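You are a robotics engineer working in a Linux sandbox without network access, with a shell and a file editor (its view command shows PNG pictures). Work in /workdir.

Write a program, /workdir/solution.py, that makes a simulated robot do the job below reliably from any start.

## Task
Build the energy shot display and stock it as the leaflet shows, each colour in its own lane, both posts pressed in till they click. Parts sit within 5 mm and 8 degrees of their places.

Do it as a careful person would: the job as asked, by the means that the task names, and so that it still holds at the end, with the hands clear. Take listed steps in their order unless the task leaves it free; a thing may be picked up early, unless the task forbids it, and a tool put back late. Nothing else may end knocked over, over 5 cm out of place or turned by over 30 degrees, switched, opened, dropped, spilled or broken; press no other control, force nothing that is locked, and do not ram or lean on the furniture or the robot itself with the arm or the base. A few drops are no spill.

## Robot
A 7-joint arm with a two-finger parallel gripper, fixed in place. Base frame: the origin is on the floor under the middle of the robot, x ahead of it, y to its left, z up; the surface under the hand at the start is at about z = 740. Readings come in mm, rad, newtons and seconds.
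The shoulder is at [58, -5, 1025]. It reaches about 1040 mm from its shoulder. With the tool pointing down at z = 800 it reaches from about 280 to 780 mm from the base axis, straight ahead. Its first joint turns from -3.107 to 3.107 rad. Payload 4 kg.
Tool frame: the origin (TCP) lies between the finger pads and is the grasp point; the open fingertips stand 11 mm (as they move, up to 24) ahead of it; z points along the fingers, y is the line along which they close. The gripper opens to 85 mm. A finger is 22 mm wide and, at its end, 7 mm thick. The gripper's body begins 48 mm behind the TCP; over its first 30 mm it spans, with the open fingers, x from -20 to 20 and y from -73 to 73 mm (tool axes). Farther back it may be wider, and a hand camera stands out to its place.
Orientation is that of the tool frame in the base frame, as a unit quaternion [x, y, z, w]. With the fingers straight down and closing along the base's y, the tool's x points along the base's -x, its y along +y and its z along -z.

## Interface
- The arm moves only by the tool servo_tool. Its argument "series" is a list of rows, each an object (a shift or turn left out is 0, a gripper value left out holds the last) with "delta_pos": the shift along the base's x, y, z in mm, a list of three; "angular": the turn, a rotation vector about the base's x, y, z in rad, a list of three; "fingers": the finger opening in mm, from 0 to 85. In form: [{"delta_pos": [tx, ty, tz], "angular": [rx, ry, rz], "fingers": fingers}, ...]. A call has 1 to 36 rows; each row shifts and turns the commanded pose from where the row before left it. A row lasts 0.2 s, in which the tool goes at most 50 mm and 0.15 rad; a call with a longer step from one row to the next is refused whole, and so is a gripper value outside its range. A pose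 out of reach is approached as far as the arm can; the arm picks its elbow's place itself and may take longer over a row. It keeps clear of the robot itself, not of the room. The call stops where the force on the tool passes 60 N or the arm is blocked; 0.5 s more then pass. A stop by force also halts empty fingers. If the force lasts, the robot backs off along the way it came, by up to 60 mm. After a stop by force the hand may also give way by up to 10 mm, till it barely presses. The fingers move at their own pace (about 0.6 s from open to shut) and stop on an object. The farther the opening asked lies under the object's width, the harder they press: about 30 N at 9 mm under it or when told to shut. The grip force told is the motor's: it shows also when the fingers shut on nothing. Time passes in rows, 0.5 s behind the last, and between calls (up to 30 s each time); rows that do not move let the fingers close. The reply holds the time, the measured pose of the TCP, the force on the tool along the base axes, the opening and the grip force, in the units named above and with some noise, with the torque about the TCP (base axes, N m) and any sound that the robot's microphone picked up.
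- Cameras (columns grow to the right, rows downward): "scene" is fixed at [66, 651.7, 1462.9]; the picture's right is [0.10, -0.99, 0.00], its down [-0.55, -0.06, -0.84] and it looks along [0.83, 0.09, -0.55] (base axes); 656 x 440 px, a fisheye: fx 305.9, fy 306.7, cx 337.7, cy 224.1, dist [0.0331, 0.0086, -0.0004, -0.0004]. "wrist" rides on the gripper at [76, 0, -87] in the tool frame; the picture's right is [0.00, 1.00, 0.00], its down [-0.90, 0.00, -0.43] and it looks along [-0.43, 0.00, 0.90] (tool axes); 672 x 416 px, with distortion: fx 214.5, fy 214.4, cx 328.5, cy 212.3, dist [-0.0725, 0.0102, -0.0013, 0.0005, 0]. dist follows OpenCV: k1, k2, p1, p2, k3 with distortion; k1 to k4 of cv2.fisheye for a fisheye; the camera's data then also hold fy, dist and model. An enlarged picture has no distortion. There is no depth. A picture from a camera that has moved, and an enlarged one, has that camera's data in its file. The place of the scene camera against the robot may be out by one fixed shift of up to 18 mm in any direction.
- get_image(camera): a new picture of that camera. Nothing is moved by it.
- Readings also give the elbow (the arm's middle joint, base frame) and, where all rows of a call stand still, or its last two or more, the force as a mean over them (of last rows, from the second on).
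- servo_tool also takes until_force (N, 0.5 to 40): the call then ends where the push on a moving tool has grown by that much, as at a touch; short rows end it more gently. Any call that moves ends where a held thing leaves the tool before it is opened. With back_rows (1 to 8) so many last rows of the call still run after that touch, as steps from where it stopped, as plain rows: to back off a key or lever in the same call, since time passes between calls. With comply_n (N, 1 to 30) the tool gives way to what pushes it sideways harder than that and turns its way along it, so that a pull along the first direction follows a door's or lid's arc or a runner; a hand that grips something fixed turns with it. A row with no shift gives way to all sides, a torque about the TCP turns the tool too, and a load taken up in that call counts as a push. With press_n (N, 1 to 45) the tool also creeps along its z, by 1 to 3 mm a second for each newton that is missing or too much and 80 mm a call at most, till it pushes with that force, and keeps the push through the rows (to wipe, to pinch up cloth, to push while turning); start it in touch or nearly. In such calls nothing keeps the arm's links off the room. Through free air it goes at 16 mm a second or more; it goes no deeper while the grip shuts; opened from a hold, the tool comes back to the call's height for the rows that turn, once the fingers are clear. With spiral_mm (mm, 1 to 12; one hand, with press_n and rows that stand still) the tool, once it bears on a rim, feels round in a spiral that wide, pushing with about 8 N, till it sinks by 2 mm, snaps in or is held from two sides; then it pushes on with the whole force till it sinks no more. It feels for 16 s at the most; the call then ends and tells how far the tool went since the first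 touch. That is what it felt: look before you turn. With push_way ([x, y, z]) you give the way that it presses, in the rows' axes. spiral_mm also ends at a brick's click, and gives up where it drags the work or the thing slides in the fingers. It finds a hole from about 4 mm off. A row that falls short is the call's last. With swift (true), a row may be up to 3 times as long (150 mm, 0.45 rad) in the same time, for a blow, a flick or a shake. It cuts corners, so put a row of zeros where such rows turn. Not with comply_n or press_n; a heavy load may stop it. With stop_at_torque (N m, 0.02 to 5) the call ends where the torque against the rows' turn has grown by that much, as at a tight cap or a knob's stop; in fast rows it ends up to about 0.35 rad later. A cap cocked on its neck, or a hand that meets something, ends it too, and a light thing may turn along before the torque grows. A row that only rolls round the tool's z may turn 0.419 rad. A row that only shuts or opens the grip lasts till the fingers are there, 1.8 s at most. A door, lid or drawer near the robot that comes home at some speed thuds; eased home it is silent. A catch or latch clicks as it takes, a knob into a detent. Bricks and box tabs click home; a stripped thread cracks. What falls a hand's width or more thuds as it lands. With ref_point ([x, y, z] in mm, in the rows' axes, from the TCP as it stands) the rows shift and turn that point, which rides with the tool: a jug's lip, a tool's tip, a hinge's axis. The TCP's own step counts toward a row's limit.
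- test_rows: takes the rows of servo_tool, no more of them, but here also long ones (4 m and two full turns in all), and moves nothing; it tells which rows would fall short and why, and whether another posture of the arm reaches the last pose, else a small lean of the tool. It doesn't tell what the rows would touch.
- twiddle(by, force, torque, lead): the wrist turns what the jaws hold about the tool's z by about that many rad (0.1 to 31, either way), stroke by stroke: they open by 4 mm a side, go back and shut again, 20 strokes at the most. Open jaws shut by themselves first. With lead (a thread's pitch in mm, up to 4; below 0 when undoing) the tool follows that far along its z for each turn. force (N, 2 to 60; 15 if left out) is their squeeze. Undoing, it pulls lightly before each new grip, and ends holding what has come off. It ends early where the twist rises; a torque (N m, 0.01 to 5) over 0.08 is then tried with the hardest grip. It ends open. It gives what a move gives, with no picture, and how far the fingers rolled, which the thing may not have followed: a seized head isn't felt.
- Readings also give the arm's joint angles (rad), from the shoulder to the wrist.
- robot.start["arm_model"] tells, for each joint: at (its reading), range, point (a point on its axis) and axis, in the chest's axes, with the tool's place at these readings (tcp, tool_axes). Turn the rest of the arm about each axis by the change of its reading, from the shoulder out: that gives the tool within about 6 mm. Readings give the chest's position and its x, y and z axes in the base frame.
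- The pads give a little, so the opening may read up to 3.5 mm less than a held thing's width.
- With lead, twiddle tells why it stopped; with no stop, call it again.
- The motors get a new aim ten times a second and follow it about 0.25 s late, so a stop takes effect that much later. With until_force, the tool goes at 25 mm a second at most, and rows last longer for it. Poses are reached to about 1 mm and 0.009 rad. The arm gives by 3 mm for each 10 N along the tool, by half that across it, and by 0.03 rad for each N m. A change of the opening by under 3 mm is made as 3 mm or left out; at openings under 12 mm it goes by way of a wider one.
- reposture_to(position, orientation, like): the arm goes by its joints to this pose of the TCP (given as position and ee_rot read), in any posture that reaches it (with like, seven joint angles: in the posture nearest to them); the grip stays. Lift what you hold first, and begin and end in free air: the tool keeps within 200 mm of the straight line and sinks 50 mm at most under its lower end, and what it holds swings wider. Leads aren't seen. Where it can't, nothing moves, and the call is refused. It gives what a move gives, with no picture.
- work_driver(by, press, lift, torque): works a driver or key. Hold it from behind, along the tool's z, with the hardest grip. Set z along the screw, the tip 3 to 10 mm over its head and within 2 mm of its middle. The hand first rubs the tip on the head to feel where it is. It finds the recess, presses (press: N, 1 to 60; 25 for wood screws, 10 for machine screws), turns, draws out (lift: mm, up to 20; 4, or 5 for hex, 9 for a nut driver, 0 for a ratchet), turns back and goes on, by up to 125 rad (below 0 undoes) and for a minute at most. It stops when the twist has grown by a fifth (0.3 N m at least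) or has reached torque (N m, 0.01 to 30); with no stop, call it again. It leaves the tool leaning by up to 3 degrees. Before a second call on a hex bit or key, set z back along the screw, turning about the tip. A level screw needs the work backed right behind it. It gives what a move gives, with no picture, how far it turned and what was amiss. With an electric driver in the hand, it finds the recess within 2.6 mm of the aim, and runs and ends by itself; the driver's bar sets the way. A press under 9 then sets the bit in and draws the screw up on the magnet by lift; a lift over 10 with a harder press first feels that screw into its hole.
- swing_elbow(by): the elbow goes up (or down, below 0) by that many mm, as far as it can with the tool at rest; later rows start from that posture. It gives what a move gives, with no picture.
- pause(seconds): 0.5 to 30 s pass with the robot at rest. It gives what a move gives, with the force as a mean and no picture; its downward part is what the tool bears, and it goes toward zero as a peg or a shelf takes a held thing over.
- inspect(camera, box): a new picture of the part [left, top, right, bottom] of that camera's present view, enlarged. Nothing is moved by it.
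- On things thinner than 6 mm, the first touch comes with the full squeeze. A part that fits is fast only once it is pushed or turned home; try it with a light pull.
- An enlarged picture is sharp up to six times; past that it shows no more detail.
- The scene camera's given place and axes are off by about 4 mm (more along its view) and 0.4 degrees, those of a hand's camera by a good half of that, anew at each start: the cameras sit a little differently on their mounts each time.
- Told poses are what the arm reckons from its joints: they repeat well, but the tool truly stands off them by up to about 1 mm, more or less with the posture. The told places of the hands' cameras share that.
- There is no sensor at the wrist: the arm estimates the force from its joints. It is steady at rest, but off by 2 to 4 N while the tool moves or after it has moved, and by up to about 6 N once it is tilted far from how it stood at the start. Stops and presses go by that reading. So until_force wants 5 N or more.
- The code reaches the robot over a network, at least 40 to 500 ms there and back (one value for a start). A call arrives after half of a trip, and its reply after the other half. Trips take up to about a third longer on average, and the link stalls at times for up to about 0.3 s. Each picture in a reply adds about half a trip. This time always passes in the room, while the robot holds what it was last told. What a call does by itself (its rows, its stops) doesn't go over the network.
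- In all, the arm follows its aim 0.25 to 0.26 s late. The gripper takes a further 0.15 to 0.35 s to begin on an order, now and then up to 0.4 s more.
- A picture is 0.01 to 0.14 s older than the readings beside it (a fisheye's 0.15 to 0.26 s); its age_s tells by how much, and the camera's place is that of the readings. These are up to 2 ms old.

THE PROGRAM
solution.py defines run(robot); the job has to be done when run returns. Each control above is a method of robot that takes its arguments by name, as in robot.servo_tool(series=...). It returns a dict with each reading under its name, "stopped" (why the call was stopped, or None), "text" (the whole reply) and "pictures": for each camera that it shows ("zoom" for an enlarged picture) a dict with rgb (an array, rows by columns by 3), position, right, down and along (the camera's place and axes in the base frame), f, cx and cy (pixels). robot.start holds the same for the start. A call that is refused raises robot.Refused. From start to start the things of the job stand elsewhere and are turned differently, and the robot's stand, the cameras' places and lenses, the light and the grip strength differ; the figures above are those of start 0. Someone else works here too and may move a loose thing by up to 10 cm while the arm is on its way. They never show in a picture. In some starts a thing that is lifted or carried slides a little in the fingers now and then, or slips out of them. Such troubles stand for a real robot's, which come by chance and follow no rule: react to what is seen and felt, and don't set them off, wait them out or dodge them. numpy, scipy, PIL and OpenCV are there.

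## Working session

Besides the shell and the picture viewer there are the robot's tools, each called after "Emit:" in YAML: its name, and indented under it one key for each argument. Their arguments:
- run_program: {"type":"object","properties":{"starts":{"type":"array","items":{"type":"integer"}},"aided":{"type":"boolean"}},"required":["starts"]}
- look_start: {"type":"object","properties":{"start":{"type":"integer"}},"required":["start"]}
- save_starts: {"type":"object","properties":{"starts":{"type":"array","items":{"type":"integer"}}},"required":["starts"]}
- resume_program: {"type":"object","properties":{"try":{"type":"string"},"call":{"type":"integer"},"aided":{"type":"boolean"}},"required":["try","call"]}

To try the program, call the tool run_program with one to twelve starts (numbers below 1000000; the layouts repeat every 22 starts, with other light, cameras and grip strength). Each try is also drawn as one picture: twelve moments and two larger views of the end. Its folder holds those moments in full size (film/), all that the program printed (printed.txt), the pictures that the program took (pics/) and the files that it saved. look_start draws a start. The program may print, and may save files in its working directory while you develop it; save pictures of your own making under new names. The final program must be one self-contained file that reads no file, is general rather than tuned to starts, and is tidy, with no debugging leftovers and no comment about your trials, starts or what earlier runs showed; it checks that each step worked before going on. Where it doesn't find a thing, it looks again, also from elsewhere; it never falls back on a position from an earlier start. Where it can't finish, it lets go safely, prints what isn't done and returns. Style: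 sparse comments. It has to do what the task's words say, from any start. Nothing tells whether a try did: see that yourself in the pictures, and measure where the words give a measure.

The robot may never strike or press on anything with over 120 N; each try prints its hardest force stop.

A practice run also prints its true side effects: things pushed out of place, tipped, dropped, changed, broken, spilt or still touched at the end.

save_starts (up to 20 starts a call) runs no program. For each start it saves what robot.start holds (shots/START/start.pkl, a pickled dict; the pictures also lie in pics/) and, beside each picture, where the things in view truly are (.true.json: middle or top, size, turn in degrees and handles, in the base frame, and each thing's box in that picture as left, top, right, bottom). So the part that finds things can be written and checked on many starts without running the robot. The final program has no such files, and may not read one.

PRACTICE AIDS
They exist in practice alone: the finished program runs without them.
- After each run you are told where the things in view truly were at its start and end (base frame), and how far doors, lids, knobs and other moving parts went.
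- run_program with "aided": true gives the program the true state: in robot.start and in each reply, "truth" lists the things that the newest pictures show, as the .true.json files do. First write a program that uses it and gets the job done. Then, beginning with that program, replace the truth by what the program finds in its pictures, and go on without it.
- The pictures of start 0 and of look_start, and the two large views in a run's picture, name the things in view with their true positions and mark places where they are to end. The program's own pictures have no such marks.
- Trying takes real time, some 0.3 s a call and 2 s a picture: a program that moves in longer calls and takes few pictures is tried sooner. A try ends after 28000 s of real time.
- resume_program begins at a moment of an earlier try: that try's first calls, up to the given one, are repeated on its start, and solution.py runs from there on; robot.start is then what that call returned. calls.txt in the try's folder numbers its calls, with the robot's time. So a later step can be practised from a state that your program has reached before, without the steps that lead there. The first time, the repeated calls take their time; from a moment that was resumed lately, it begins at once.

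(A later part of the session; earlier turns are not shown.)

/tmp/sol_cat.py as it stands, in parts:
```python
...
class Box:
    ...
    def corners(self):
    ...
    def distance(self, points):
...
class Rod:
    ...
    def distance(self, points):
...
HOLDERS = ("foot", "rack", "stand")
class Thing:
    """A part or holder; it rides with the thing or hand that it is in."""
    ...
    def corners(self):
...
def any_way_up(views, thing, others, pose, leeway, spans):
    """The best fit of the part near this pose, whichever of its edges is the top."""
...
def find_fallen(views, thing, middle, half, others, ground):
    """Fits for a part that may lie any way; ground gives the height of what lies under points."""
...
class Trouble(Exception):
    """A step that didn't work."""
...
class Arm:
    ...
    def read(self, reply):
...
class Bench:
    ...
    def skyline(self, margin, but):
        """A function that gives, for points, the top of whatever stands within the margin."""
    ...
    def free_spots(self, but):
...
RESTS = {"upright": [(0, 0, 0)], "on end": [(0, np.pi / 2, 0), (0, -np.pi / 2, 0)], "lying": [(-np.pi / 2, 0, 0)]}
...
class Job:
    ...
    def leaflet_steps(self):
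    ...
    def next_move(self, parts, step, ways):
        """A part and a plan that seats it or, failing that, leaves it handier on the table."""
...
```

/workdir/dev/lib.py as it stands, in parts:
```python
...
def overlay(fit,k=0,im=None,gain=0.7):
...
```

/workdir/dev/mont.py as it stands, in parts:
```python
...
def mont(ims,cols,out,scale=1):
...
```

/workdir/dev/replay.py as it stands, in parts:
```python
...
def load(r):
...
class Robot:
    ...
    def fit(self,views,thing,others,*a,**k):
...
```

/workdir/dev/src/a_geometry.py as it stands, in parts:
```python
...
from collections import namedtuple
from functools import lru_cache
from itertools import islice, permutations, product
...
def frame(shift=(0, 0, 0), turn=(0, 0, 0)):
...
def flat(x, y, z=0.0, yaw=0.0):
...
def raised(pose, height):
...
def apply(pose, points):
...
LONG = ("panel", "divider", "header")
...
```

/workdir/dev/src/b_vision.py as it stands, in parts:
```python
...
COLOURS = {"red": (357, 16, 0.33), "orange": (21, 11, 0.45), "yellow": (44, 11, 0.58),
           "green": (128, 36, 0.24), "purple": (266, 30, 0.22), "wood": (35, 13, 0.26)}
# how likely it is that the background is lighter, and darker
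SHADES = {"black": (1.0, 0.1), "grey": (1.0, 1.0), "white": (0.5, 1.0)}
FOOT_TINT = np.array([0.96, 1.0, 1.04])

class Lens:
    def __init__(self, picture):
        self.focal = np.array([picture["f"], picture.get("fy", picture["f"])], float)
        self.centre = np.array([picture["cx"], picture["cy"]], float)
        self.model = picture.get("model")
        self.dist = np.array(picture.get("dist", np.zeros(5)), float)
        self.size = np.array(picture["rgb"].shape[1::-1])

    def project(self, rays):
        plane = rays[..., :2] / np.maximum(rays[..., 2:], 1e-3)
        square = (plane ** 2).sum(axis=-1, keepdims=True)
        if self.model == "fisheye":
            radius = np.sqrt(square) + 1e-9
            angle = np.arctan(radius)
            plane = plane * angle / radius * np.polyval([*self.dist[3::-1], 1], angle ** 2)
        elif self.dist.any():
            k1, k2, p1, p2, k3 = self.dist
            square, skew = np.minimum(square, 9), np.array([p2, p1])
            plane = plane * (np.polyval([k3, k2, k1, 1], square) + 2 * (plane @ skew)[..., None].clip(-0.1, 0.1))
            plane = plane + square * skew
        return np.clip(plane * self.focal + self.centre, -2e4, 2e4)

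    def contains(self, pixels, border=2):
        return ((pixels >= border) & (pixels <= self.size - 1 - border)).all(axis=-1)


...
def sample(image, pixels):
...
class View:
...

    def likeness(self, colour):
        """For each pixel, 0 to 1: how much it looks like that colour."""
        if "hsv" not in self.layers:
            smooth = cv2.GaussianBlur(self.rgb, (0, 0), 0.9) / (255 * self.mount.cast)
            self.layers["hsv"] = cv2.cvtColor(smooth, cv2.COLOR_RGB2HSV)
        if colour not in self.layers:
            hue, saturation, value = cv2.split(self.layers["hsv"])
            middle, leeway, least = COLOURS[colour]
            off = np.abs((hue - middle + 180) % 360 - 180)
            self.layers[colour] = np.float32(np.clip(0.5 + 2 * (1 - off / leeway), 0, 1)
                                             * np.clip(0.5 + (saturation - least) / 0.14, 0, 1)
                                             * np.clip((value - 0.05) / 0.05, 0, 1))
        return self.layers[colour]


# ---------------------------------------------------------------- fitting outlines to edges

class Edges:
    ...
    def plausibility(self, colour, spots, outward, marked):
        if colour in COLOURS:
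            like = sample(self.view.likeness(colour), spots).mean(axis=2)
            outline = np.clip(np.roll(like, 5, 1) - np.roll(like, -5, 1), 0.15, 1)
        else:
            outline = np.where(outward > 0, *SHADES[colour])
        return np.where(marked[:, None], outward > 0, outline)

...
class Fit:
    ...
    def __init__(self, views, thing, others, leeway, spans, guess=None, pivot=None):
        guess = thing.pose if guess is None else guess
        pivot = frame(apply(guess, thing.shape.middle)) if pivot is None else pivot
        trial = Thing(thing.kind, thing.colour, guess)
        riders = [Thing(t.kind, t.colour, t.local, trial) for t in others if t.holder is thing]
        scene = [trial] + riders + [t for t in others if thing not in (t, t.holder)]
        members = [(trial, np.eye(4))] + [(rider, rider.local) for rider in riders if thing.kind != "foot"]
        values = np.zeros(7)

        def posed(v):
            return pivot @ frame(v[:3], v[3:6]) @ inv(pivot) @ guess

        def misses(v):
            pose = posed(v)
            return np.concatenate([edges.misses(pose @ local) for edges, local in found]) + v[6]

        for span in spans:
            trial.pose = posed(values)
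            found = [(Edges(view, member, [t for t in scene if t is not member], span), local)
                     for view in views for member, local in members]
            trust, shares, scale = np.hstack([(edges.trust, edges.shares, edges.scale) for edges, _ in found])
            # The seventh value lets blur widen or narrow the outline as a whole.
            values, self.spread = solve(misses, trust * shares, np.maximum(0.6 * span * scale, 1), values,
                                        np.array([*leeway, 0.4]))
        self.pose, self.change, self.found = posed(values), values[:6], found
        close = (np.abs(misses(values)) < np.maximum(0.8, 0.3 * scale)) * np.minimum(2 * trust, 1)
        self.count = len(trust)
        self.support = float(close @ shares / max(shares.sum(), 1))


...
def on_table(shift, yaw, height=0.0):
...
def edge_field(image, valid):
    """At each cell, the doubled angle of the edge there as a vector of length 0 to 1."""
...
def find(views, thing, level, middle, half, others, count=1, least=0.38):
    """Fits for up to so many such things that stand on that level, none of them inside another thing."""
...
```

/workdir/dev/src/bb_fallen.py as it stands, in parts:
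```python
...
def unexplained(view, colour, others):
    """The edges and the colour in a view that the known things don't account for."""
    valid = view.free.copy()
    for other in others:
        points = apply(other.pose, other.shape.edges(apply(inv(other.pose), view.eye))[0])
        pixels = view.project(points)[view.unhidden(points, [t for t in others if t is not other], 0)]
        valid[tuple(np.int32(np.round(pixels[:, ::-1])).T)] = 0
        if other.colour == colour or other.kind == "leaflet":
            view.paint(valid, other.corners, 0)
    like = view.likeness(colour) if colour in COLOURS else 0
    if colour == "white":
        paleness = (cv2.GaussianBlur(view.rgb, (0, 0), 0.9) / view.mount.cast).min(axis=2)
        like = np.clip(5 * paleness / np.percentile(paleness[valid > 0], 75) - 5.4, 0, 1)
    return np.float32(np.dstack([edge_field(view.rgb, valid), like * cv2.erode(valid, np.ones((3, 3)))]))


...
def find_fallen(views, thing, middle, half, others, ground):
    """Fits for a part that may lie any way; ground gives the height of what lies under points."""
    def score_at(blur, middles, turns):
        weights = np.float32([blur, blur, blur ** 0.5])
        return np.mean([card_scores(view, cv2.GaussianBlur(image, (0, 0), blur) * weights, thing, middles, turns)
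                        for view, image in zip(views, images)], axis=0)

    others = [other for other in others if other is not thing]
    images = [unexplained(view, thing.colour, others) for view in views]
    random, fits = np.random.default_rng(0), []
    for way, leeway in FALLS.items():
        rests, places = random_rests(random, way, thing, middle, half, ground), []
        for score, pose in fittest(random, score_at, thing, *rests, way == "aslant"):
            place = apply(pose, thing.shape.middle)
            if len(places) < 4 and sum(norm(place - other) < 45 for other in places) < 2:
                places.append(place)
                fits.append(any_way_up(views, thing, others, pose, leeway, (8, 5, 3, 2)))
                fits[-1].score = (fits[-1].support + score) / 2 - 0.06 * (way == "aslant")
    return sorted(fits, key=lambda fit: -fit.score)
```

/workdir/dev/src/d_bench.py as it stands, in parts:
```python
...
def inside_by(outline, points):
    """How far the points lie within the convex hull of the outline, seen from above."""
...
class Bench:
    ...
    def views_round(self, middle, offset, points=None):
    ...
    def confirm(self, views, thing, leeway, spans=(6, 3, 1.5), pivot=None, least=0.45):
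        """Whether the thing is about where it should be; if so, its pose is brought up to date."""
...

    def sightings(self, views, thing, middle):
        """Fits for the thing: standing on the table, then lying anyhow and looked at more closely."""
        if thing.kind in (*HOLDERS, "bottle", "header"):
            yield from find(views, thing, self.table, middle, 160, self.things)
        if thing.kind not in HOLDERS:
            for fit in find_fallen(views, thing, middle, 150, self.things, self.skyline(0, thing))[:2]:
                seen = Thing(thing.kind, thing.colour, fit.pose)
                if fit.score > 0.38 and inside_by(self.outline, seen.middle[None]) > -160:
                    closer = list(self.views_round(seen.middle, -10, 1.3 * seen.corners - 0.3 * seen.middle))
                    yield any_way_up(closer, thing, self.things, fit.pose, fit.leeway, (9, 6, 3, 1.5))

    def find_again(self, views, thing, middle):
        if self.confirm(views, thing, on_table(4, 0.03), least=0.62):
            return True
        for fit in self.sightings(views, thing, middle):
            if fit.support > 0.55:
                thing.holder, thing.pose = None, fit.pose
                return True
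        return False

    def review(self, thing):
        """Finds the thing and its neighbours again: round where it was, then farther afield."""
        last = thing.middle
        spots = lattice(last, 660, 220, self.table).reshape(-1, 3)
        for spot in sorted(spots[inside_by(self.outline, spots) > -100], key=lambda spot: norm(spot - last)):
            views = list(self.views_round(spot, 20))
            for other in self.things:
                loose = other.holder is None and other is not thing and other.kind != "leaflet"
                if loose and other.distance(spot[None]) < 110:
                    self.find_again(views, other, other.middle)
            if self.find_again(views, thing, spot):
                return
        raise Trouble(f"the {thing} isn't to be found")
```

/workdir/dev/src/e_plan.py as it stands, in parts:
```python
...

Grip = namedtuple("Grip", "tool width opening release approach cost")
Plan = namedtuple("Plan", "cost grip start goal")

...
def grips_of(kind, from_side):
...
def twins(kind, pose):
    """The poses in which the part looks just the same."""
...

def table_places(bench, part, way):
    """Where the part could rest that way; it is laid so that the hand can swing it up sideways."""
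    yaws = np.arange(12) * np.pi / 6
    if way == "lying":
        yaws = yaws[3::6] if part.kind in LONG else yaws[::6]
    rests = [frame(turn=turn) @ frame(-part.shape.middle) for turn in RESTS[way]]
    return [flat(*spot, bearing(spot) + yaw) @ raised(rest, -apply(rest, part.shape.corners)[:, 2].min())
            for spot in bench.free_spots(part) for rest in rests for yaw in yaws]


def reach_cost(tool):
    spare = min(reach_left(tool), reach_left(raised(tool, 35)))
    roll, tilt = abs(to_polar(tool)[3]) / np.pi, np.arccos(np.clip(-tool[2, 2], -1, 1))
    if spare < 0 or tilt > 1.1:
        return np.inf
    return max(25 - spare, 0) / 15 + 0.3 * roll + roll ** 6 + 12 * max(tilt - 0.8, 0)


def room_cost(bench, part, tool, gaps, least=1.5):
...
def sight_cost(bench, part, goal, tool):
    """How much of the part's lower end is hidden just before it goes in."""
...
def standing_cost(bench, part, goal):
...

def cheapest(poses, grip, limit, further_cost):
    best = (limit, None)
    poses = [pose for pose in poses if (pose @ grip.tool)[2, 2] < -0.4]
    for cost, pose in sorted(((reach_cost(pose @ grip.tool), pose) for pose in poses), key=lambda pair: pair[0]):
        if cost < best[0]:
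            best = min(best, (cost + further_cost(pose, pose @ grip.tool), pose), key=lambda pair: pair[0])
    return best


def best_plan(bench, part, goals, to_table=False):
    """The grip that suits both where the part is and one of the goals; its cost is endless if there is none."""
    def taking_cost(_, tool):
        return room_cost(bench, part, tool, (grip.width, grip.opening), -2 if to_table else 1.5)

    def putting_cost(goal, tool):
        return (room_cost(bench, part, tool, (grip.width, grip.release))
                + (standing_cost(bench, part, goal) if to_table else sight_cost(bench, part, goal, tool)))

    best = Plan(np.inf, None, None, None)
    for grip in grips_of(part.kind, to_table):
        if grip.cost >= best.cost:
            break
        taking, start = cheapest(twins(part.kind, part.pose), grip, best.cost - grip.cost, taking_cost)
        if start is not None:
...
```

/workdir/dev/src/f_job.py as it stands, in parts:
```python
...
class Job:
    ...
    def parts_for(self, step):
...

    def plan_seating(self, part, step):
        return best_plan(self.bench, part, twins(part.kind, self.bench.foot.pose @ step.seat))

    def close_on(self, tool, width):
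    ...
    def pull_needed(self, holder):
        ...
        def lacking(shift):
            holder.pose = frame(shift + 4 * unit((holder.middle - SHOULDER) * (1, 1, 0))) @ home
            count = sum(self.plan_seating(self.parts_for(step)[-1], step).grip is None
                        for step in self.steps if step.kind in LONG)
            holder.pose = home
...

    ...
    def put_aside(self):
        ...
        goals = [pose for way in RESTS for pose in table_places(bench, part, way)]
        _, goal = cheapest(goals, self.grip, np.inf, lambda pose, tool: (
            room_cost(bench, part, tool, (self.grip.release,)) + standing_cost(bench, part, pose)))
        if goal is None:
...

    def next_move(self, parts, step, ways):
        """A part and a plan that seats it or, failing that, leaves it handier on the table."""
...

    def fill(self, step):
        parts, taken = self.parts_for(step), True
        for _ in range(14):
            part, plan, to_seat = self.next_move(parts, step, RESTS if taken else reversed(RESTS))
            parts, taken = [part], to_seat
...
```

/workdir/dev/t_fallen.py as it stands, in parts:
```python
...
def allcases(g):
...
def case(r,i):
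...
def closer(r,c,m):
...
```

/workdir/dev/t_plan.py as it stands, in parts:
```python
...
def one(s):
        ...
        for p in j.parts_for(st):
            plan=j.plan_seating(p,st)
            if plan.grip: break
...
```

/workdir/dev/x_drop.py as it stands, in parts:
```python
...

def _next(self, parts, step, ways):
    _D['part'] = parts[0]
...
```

View /workdir/v/m.png

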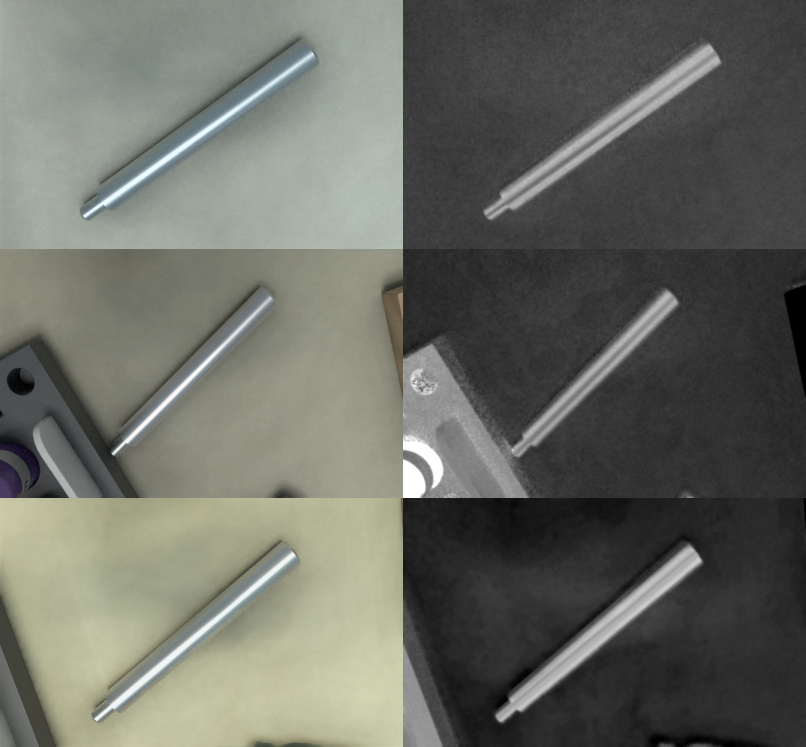

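```bash
cd /workdir/dev && python3 - <<'E'
p='src/b_vision.py'; s=open(p).read()
a=s.index('    def likeness'); b=s.index('# ---------------------------------------------------------------- fitting outlines')
s=s[:a]+'''    def likeness(self, colour):
        if colour not in self.layers:
            smooth = (cv2.GaussianBlur(self.rgb, (0, 0), 0.9) + 0.1) / (255 * self.mount.cast)
            self.layers[colour] = np.float32(likeness(smooth, colour, self.free > 0))
        return self.layers[colour]


'''+s[b:]
s=s.replace('''class Lens:''','''def likeness(rgb, colour, valid):
    """For each pixel, 0 to 1: how much it looks like that colour. White is paler than the table, grey bluer."""
    if colour == "white":
        return np.clip(5 * rgb.min(axis=2) / np.percentile(rgb.min(axis=2)[valid], 70) - 5.4, 0, 1)
    if colour == "grey":
        return np.clip((rgb[..., 2] / rgb[..., :2].mean(axis=2) - 0.92) / 0.06, 0, 1)
    hue, saturation, value = cv2.split(cv2.cvtColor(rgb, cv2.COLOR_RGB2HSV))
    middle, leeway, least = COLOURS[colour]
    off = np.abs((hue - middle + 180) % 360 - 180)
    return np.prod(np.clip([2.5 - 2 * off / leeway, 0.5 + (saturation - least) / 0.14, 20 * value - 1], 0, 1), axis=0)


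class Lens:''')
s=s.replace('''SHADES = {"black": (1.0, 0.1), "grey": (1.0, 1.0), "white": (0.5, 1.0)}''','''SHADES = {"black": (1.0, 0.1), "white": (0.5, 1.0)}''')
a=s.index('        if colour in COLOURS:\n            like = sample(self.view'); b=s.index('        return np.where(marked')
s=s[:a]+'''        if colour in SHADES:
            outline = np.where(outward > 0, *SHADES[colour])
        else:
            like = sample(self.view.likeness(colour), spots).mean(axis=2)
            outline = np.clip(np.roll(like, 5, 1) - np.roll(like, -5, 1), 0.15, 1)
            if colour == "grey":
                outline[like.min(axis=1) > 0.5] = 1
'''+s[b:]
s=s.replace("np.maximum(0.8, 0.3 * scale))","np.maximum(0.8, 0.2 * (1 + span) * scale))")
open(p,'w').write(s)
p='src/bb_fallen.py'; s=open(p).read()
a=s.index('    like = view.likeness(colour) if'); b=s.index('    return np.float32(np.dstack([edge_field(view.rgb')
s=s[:a]+'''    like = cv2.morphologyEx(view.likeness(colour), cv2.MORPH_TOPHAT, np.ones((21 if colour == "grey" else 101,) * 2))
'''+s[b:]
s=s.replace('''            if len(places) < 4 and sum(norm(place - other) < 45 for other in places) < 2:
''','''            fresh = len(places) < 4 and sum(norm(place - other) < 45 for other in places) < 2
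            if fresh and all(other.distance(place[None]) > 0 for other in others):
''')
open(p,'w').write(s)
p='src/d_bench.py'; s=open(p).read()
s=s.replace('''                if fit.score > 0.38 and inside_by(self.outline, seen.middle[None]) > -160:''','''                if fit.score > (0.38 if inside_by(self.outline, seen.middle[None]) > 10 else 0.55):''')
open(p,'w').write(s)
E
time python3 t_fallen.py '01[58]' kind=post,divider,bottle
```

```text
15:2#1 div F 88/94 z3 e2 t90/90; 15:2#2 div A 77/94 z6 e2 t86/89; 15:2#3 div U 35/39 z28 e397 t0/89; 15:2#4 bot F 19/24 z17 450,-103; 15:2#10 pos U 40/61 z78 567,-21; 15:2#11 pos A 51/74 z31 497,203; 15:6#2 bot U 53/65 z46 437,33; 15:6#6 div F 101/98 z3 e0 t90/90; 15:6#7 div A 70/96 z27 e0 t93/92; 15:6#8 div F 86/90 z3 e1 t90/90; 15:6#9 bot F 84/85 z17 395,-38; 15:6#10 bot U 59/67 z46 441,37; 15:6#14 pos U 40/57 z82 611,-361; 15:6#15 pos A 44/47 z31 582,-89; 15:7#2 div A 72/95 z21 e0 t57/58; 15:7#3 div A 87/98 z29 e0 t75/78; 15:7#4 div F 97/99 z3 e0 t90/90; 15:7#5 div F 73/94 z3 e1 t90/90; 15:7#6 bot U 66/79 z46 e1 t0/0; 15:7#7 bot F 85/88 z17 399,-284; 18:13#5 bot F 67/78>84 z17 e1 t90/90; 18:13#7 pos F 78/79>59 z8 555,-115; 18:13#8 pos F 66/72>59 z8 554,-116; 18:13#9 pos A 38/44>38 z53 589,-130; 18:13#10 pos F 64/75>60 z8 554,-116; 18:13#11 pos A 39/52>60 z3 504,-481; 18:3#4 bot F 76/83>67 z17 e0 t90/90; 18:3#5 bot A 59/86>75 z18 e0 t89/90; 18:3#6 bot F 83/91>83 z17 e0 t90/90; 18:3#7 bot A 53/70>65 z49 e1 t9/10; 18:3#8 bot F 72/88>78 z17 644,381; 18:3#10 pos F 66/55>42 z8 605,207; 18:3#11 pos F 61/78 z8 606,207; 18:3#12 pos A 37/52 z3 714,-171; 18:9#1 bot F 81/92>87 z17 e0 t90/90; 18:9#2 bot U 63/84>92 z76 449,318; 18:9#3 bot F 60/83 z17 e0 t90/90; 18:9#4 bot F 60/90>83 z17 e1 t90/90; 18:9#5 bot F 18/20 z17 e552 t90/90;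 18:9#6 bot F 20/22 z27 e298 t90/90; 18:9#7 bot F 67/90>81 z17 e0 t90/90; 18:9#9 pos F 80/83>55 z8 559,227; 18:9#10 pos F 40/48>31 z8 736,-154
real	4m15.108s
user	7m52.033s
sys	0m17.086s
```

```bash
cd /workdir/dev && cat > /tmp/h.py <<'E'
import sys; sys.path.insert(0,'/workdir/dev')
from t_fallen import *
ims=[]
for r,i in (('018:3',10),('018:9',9),('015:2',10),('015:6',14)):
    c,V,b,th,T=case(r,i); C=closer(r,c,V[0].mount)
    f=find_fallen(V,th,c['middle'],150,b.things,b.skyline(0,th))[0]
    print([t.middle.round() for t in b.things if t.kind=='post'])
    if C: f=any_way_up(C,th,b.things,f.pose,f.leeway,(9,6,3,1.5))
    ims+=[overlay(f,1)]
mont(ims,2,'/workdir/v/m.png',0.8)
E
python3 /tmp/h.py
```

```text
[array([399., 466., 812.]), array([581., 149., 832.])]
[array([389., 541., 821.]), array([595., 210., 841.])]
[array([632.,  26., 818.]), array([569., -22., 865.])]
[array([ 686., -335.,  824.]), array([ 612., -362.,  870.])]
```

View /workdir/v/m.png

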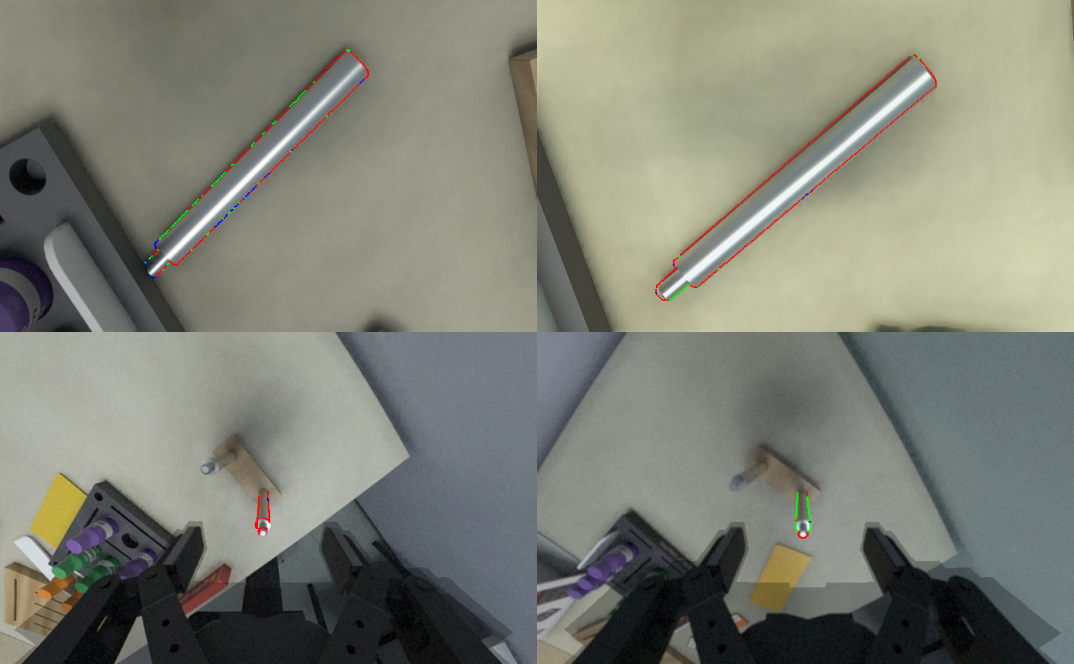

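```bash
cd /workdir/dev && python3 - <<'E'
p='src/b_vision.py'; s=open(p).read()
s=s.replace("outline[like.min(axis=1) > 0.5] = 1","outline[outline.max(axis=1) < 0.4] = 1")
open(p,'w').write(s)
p='src/d_bench.py'; s=open(p).read()
a=s.index('    def sightings'); b=s.index('    def review')
s=s[:a]+'''    def sightings(self, views, thing, middle):
        """Poses in which the thing shows: standing on the table, or lying anyhow and looked at more closely."""
        if thing.kind in (*HOLDERS, "bottle", "header"):
            yield from (fit.pose for fit in find(views, thing, self.table, middle, 160, self.things) if fit.support > 0.55)
        if thing.kind not in HOLDERS:
            for fit in find_fallen(views, thing, middle, 150, self.things, self.skyline(0, thing))[:2]:
                seen = Thing(thing.kind, thing.colour, fit.pose)
                if fit.score > (0.38 if inside_by(self.outline, seen.middle[None]) > 10 else 0.55):
                    closer = list(self.views_round(seen.middle, -10, 1.3 * seen.corners - 0.3 * seen.middle))
                    check = any_way_up(closer, thing, self.things, fit.pose, fit.leeway, (9, 6, 3, 1.5))
                    if check.support > max(0.95 - fit.score, 0.35):
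                        yield check.pose

    def find_again(self, views, thing, middle):
        if self.confirm(views, thing, on_table(4, 0.03), least=0.62):
            return True
        pose = next(self.sightings(views, thing, middle), None)
        if pose is not None:
            thing.holder, thing.pose = None, pose
        return pose is not None

'''+s[b:]
open(p,'w').write(s)
E
cat > t_replan.py <<'E'
"""chain of moves for each saved fallen case"""
from t_fallen import *
def chain(a):
    c,V,b,th,T=case(*a); f='/tmp/pose_%s_%d.pkl'%a
    if not os.path.exists(f):
        g=find_fallen(V,th,c['middle'],150,b.things,b.skyline(0,th))[0]; pickle.dump((g.pose,g.score),open(f,'wb'))
    th.pose,sc=pickle.load(open(f,'rb'))
    if sc<0.48: return ''
    b.things=[t for t in b.things if t is th or t.kind in ('leaflet',)+HOLDERS or t.corners[:,2].min()<b.table+32]
    j=Job.__new__(Job); j.bench=b; j.arm=b.arm; out='%s#%d %s'%(a[0][1:],a[1],th.kind[:3]); t0=time.time()
    free=[s for s in j.leaflet_steps() if s[:2]==(th.kind,th.colour) and all(t is th or norm(t.pose[:3,3]-(b.foot.pose@s.seat)[:3,3])>5 for t in b.things[1:])]
    for i in range(5):
        try: _,plan,seat=j.next_move([th],free[0],RESTS)
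        except Trouble: return out+' NONE'
        out+=' %s%.0f'%('S' if seat else 'ELU'[np.abs(plan.goal[2,:3]).argmax()],plan.cost)
        if seat: break
        th.pose=plan.goal
    return out+' (%ds)'%(time.time()-t0)
if __name__=='__main__':
    C=allcases(sys.argv[1])
    for a in sys.argv:
        if a.startswith('only='): C=[c for c in C if '%s#%d'%(c[0][1:],c[1]) in a[5:].split(',')]
    print('; '.join(filter(None,mp.Pool(2).map(chain,C,1))))
E
time python3 t_replan.py '01[58]'
```

```text
15:2#0 pan S0 (0s); 15:2#1 div NONE; 15:2#2 div E7 E3 E3 E3 E3 (1s); 15:2#5 tag U14 S2 (0s); 15:2#6 tag U9 S2 (0s); 15:2#7 tag U7 S2 (0s); 15:2#8 tag U6 S2 (0s); 15:2#9 tag U7 S2 (0s); 15:2#10 pos S0 (0s); 15:2#11 pos L7 U5 S0 (7s); 15:6#0 pan E9 E3 E3 E3 E3 (1s); 15:6#1 hea S2 (0s); 15:6#2 bot S0 (0s); 15:6#3 pan E9 S7 (1s); 15:6#4 pan E5 E3 E3 E3 E3 (1s); 15:6#5 pan E8 U3 S0 (0s); 15:6#6 div NONE; 15:6#7 div E3 E3 E3 E3 E3 (1s); 15:6#8 div E9 E3 E3 E3 E3 (2s); 15:6#9 bot L4 U14 S0 (6s); 15:6#10 bot S1 (0s); 15:6#11 tag L7 U7 S0 (2s); 15:6#12 tag U6 S1 (0s); 15:6#13 tag U8 S1 (0s); 15:6#16 hea L6 E5 S4 (1s); 15:7#0 hea E3 E3 E3 E3 E3 (1s); 15:7#1 pan NONE; 15:7#2 div NONE; 15:7#3 div E8 U6 S0 (1s); 15:7#4 div E11 E3 S4 (1s); 15:7#5 div E11 E3 S4 (1s); 15:7#6 bot S0 (0s); 15:7#7 bot U4 S0 (1s); 15:7#10 tag NONE; 15:7#11 tag U6 S0 (0s); 18:13#0 pan S1 (0s); 18:13#4 pan S1 (0s); 18:13#5 bot U6 S1 (3s); 18:13#6 tag U6 S1 (0s); 18:13#7 pos U7 S0 (1s); 18:13#8 pos U7 S0 (1s); 18:13#10 pos U7 S0 (1s); 18:13#12 hea E4 S5 (0s); 18:3#0 pan S1 (0s); 18:3#1 pan L7 E8 S4 (1s); 18:3#2 pan E5 S5 (0s); 18:3#3 pan E6 S4 (0s); 18:3#4 bot NONE; 18:3#5 bot NONE; 18:3#6 bot U7 S0 (1s); 18:3#7 bot S1 (0s); 18:3#8 bot L4 U5 S0 (2s); 18:3#9 tag S2 (0s); 18:3#10 pos U8 S0 (1s); 18:3#11 pos U8 S0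 (1s); 18:3#13 hea S2 (0s); 18:9#0 pan S1 (0s); 18:9#1 bot L9 L4 L4 L4 L4 (22s); 18:9#2 bot S0 (0s); 18:9#3 bot U21 S0 (0s); 18:9#4 bot U21 S0 (0s); 18:9#7 bot U21 S0 (0s); 18:9#8 tag U8 S2 (0s); 18:9#9 pos U7 S0 (1s)
real	9m23.937s
user	17m36.540s
sys	0m32.049s
```

```bash
cd /workdir/dev && python3 - <<'E'
p='src/e_plan.py'; s=open(p).read()
a=s.index('def best_plan')
s=s[:a]+'''def planner(bench, part, pose, to_table=False):
    """A function that finds the grip to take the part from this pose to one of some goals, if there is one."""
    @lru_cache(maxsize=None)
    def taking(index):
        gaps = grips[index].width, grips[index].opening
        return cheapest(twins(part.kind, pose), grips[index], np.inf,
                        lambda _, tool: room_cost(bench, part, tool, gaps, -2 if to_table else 1.5))

    def best_plan(goals):
        best = Plan(np.inf, None, None, None)
        for index, grip in enumerate(grips):
            if grip.cost < best.cost and grip.cost + taking(index)[0] < best.cost:
                cost, start = taking(index)
                putting, goal = cheapest(goals, grip, best.cost - grip.cost - cost,
                                         partial(putting_cost, bench, part, grip, to_table))
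                if goal is not None:
                    best = Plan(grip.cost + cost + putting, grip, start, goal)
        return best

    grips = grips_of(part.kind, to_table)
    return best_plan


def route(bench, part, pose, seats, ways):
    """Plans that take the part to a seat, resting it on the table in each of the ways first; none if that fails."""
    best_plan = planner(bench, part, pose, to_table=bool(ways))
    if not ways:
        return [plan for plan in [best_plan(seats)] if plan.grip]
    plans = sorted((best_plan([place]) for place in table_places(bench, part, ways[0])), key=lambda plan: plan.cost)
    routes = ([plan] + route(bench, part, plan.goal, seats, ways[1:]) for plan in plans[:TRIES[ways[0]]] if plan.grip)
    return min(islice((plans for plans in routes if len(plans) > 1), 3), default=[],
               key=lambda plans: sum(plan.cost for plan in plans))
'''
s=s.replace('''def cheapest(''','''def putting_cost(bench, part, grip, to_table, goal, tool):
    return (room_cost(bench, part, tool, (grip.width, grip.release))
            + (standing_cost(bench, part, goal) if to_table else sight_cost(bench, part, goal, tool)))


def cheapest(''')
a=s.index('def table_places'); b=s.index('def reach_cost')
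s=s[:a]+'''def table_places(bench, part, way):
    rests = [frame(turn=turn) @ frame(-part.shape.middle) for turn in RESTS[way]]
    return [flat(*spot, yaw) @ raised(rest, -apply(rest, part.shape.corners)[:, 2].min())
            for spot in bench.free_spots(part) for rest in rests for yaw in np.arange(12) * np.pi / 6]


'''+s[b:]
s=s.replace('''
Grip = namedtuple''','''TRIES = {"upright": 3, "on end": 40, "lying": 40}

Grip = namedtuple''')
open(p,'w').write(s)
p='src/a_geometry.py'; s=open(p).read(); s=s.replace('import lru_cache','import lru_cache, partial'); open(p,'w').write(s)
p='src/f_job.py'; s=open(p).read()
s=s.replace('''    def plan_seating(self, part, step):
        return best_plan(self.bench, part, twins(part.kind, self.bench.foot.pose @ step.seat))
''','''    def plans_for(self, part, step, ways=()):
        return route(self.bench, part, part.pose, twins(part.kind, self.bench.foot.pose @ step.seat), ways)
''')
s=s.replace('''            count = sum(self.plan_seating(self.parts_for(step)[-1], step).grip is None
                        for step in self.steps if step.kind in LONG)''','''            count = sum(not self.plans_for(self.parts_for(step)[-1], step) for step in self.steps if step.kind in LONG)''')
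s=s.replace('''lambda pose, tool: (
            room_cost(bench, part, tool, (self.grip.release,)) + standing_cost(bench, part, pose)))''','''partial(putting_cost, bench, part, self.grip, True))''')
a=s.index('    def next_move'); b=s.index('    def fill')
s=s[:a]+'''    def next_move(self, parts, step, direct):
        """A part and a plan that seats it or, failing that, leaves it handier on the table."""
        rising = [("upright",)] + [("on end",), ("on end", "upright")] * (step.kind in LONG)
        laid = [("lying", *ways) for ways in rising[-2:]]
        for ways, part in product([()] + (rising + laid if direct else laid + rising), parts):
            plans = self.plans_for(part, step, ways)
            if plans:
                return part, plans[0], not ways
        raise Trouble("no grip gets at it")

'''+s[b:]
s=s.replace("RESTS if taken else reversed(RESTS))","direct=taken)")
open(p,'w').write(s)
p='t_replan.py'; s=open(p).read(); s=s.replace("free[0],RESTS)","free[0],True)").replace("return out+' NONE'","return out+' NONE(%d)'%(time.time()-t0)").replace("' (%ds)'","'(%d)'"); open(p,'w').write(s)
p='t_plan.py'; s=open(p).read(); s=s.replace("plan=j.plan_seating(p,st)","plan=(j.plans_for(p,st)+[Plan(0,None,0,0)])[0]"); open(p,'w').write(s)
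p='x_drop.py'; s=open(p).read(); s=s.replace("step, ways)","step, direct)"); open(p,'w').write(s)
E
time python3 t_replan.py '01[58]'
```

```text
15:2#0 pan S0(0); 15:2#1 div NONE(1); 15:2#2 div E7 S7(2); 15:2#5 tag U14 S1(0); 15:2#6 tag U9 S1(0); 15:2#7 tag U7 S2(0); 15:2#8 tag U6 S2(0); 15:2#9 tag U7 S2(0); 15:2#10 pos S0(0); 15:2#11 pos L6 U18 S0(21); 15:6#0 pan E10 S6(1); 15:6#1 hea S2(0); 15:6#2 bot S0(0); 15:6#3 pan E9 S6(2); 15:6#4 pan E5 S6(2); 15:6#5 pan E9 S6(2); 15:6#6 div NONE(1); 15:6#7 div E4 S4(3); 15:6#8 div E10 S4(1); 15:6#9 bot L4 U11 S0(18); 15:6#10 bot S1(0); 15:6#11 tag L7 U6 S1(7); 15:6#12 tag U6 S1(0); 15:6#13 tag U8 S1(0); 15:6#16 hea L6 E5 S4(8); 15:7#0 hea E3 S3(2); 15:7#1 pan NONE(0); 15:7#2 div NONE(2); 15:7#3 div E10 S4(2); 15:7#4 div E12 S4(1); 15:7#5 div E12 S4(1); 15:7#6 bot S0(0); 15:7#7 bot U4 S0(2); 15:7#10 tag NONE(0); 15:7#11 tag U6 S0(0); 18:13#0 pan S1(0); 18:13#4 pan S1(0); 18:13#5 bot U6 S1(8); 18:13#6 tag U6 S1(0); 18:13#7 pos U7 S0(2); 18:13#8 pos U7 S0(2); 18:13#10 pos U7 S0(2); 18:13#12 hea E4 S5(1); 18:3#0 pan S1(0); 18:3#1 pan L7 E6 S3(8); 18:3#2 pan E5 S3(2); 18:3#3 pan E6 S3(1); 18:3#4 bot NONE(3); 18:3#5 bot NONE(3); 18:3#6 bot U7 S0(2); 18:3#7 bot S1(0); 18:3#8 bot L4 U8 S0(10); 18:3#9 tag S2(0); 18:3#10 pos U8 S0(1); 18:3#11 pos U8 S0(1); 18:3#13 hea S2(0); 18:9#0 pan S1(0); 18:9#1 bot L9 U18 S0(13); 18:9#2 bot S0(0); 18:9#3 bot U21 S0(1); 18:9#4 bot U21 S0(1); 18:9#7 bot U21 S0(1); 18:9#8 tag U8 S2(0); 18:9#9 pos U7 S0(2)
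real	1m30.710s
user	2m57.754s
sys	0m0.879s
```

```bash
cd /workdir && wc -l dev/src/* && cat dev/build.sh
```

```text
  325 dev/src/a_geometry.py
  329 dev/src/b_vision.py
  121 dev/src/bb_fallen.py
  199 dev/src/c_arm.py
  213 dev/src/d_bench.py
  133 dev/src/e_plan.py
  296 dev/src/f_job.py
 1616 total
#!/bin/sh
cd /workdir/dev
if [ "$1" = final ]; then cat src/*.py > ../solution.py; else cat src/*.py x_log.py $1 > ../solution.py; fi
python3 -m py_compile ../solution.py && wc -l ../solution.py
```

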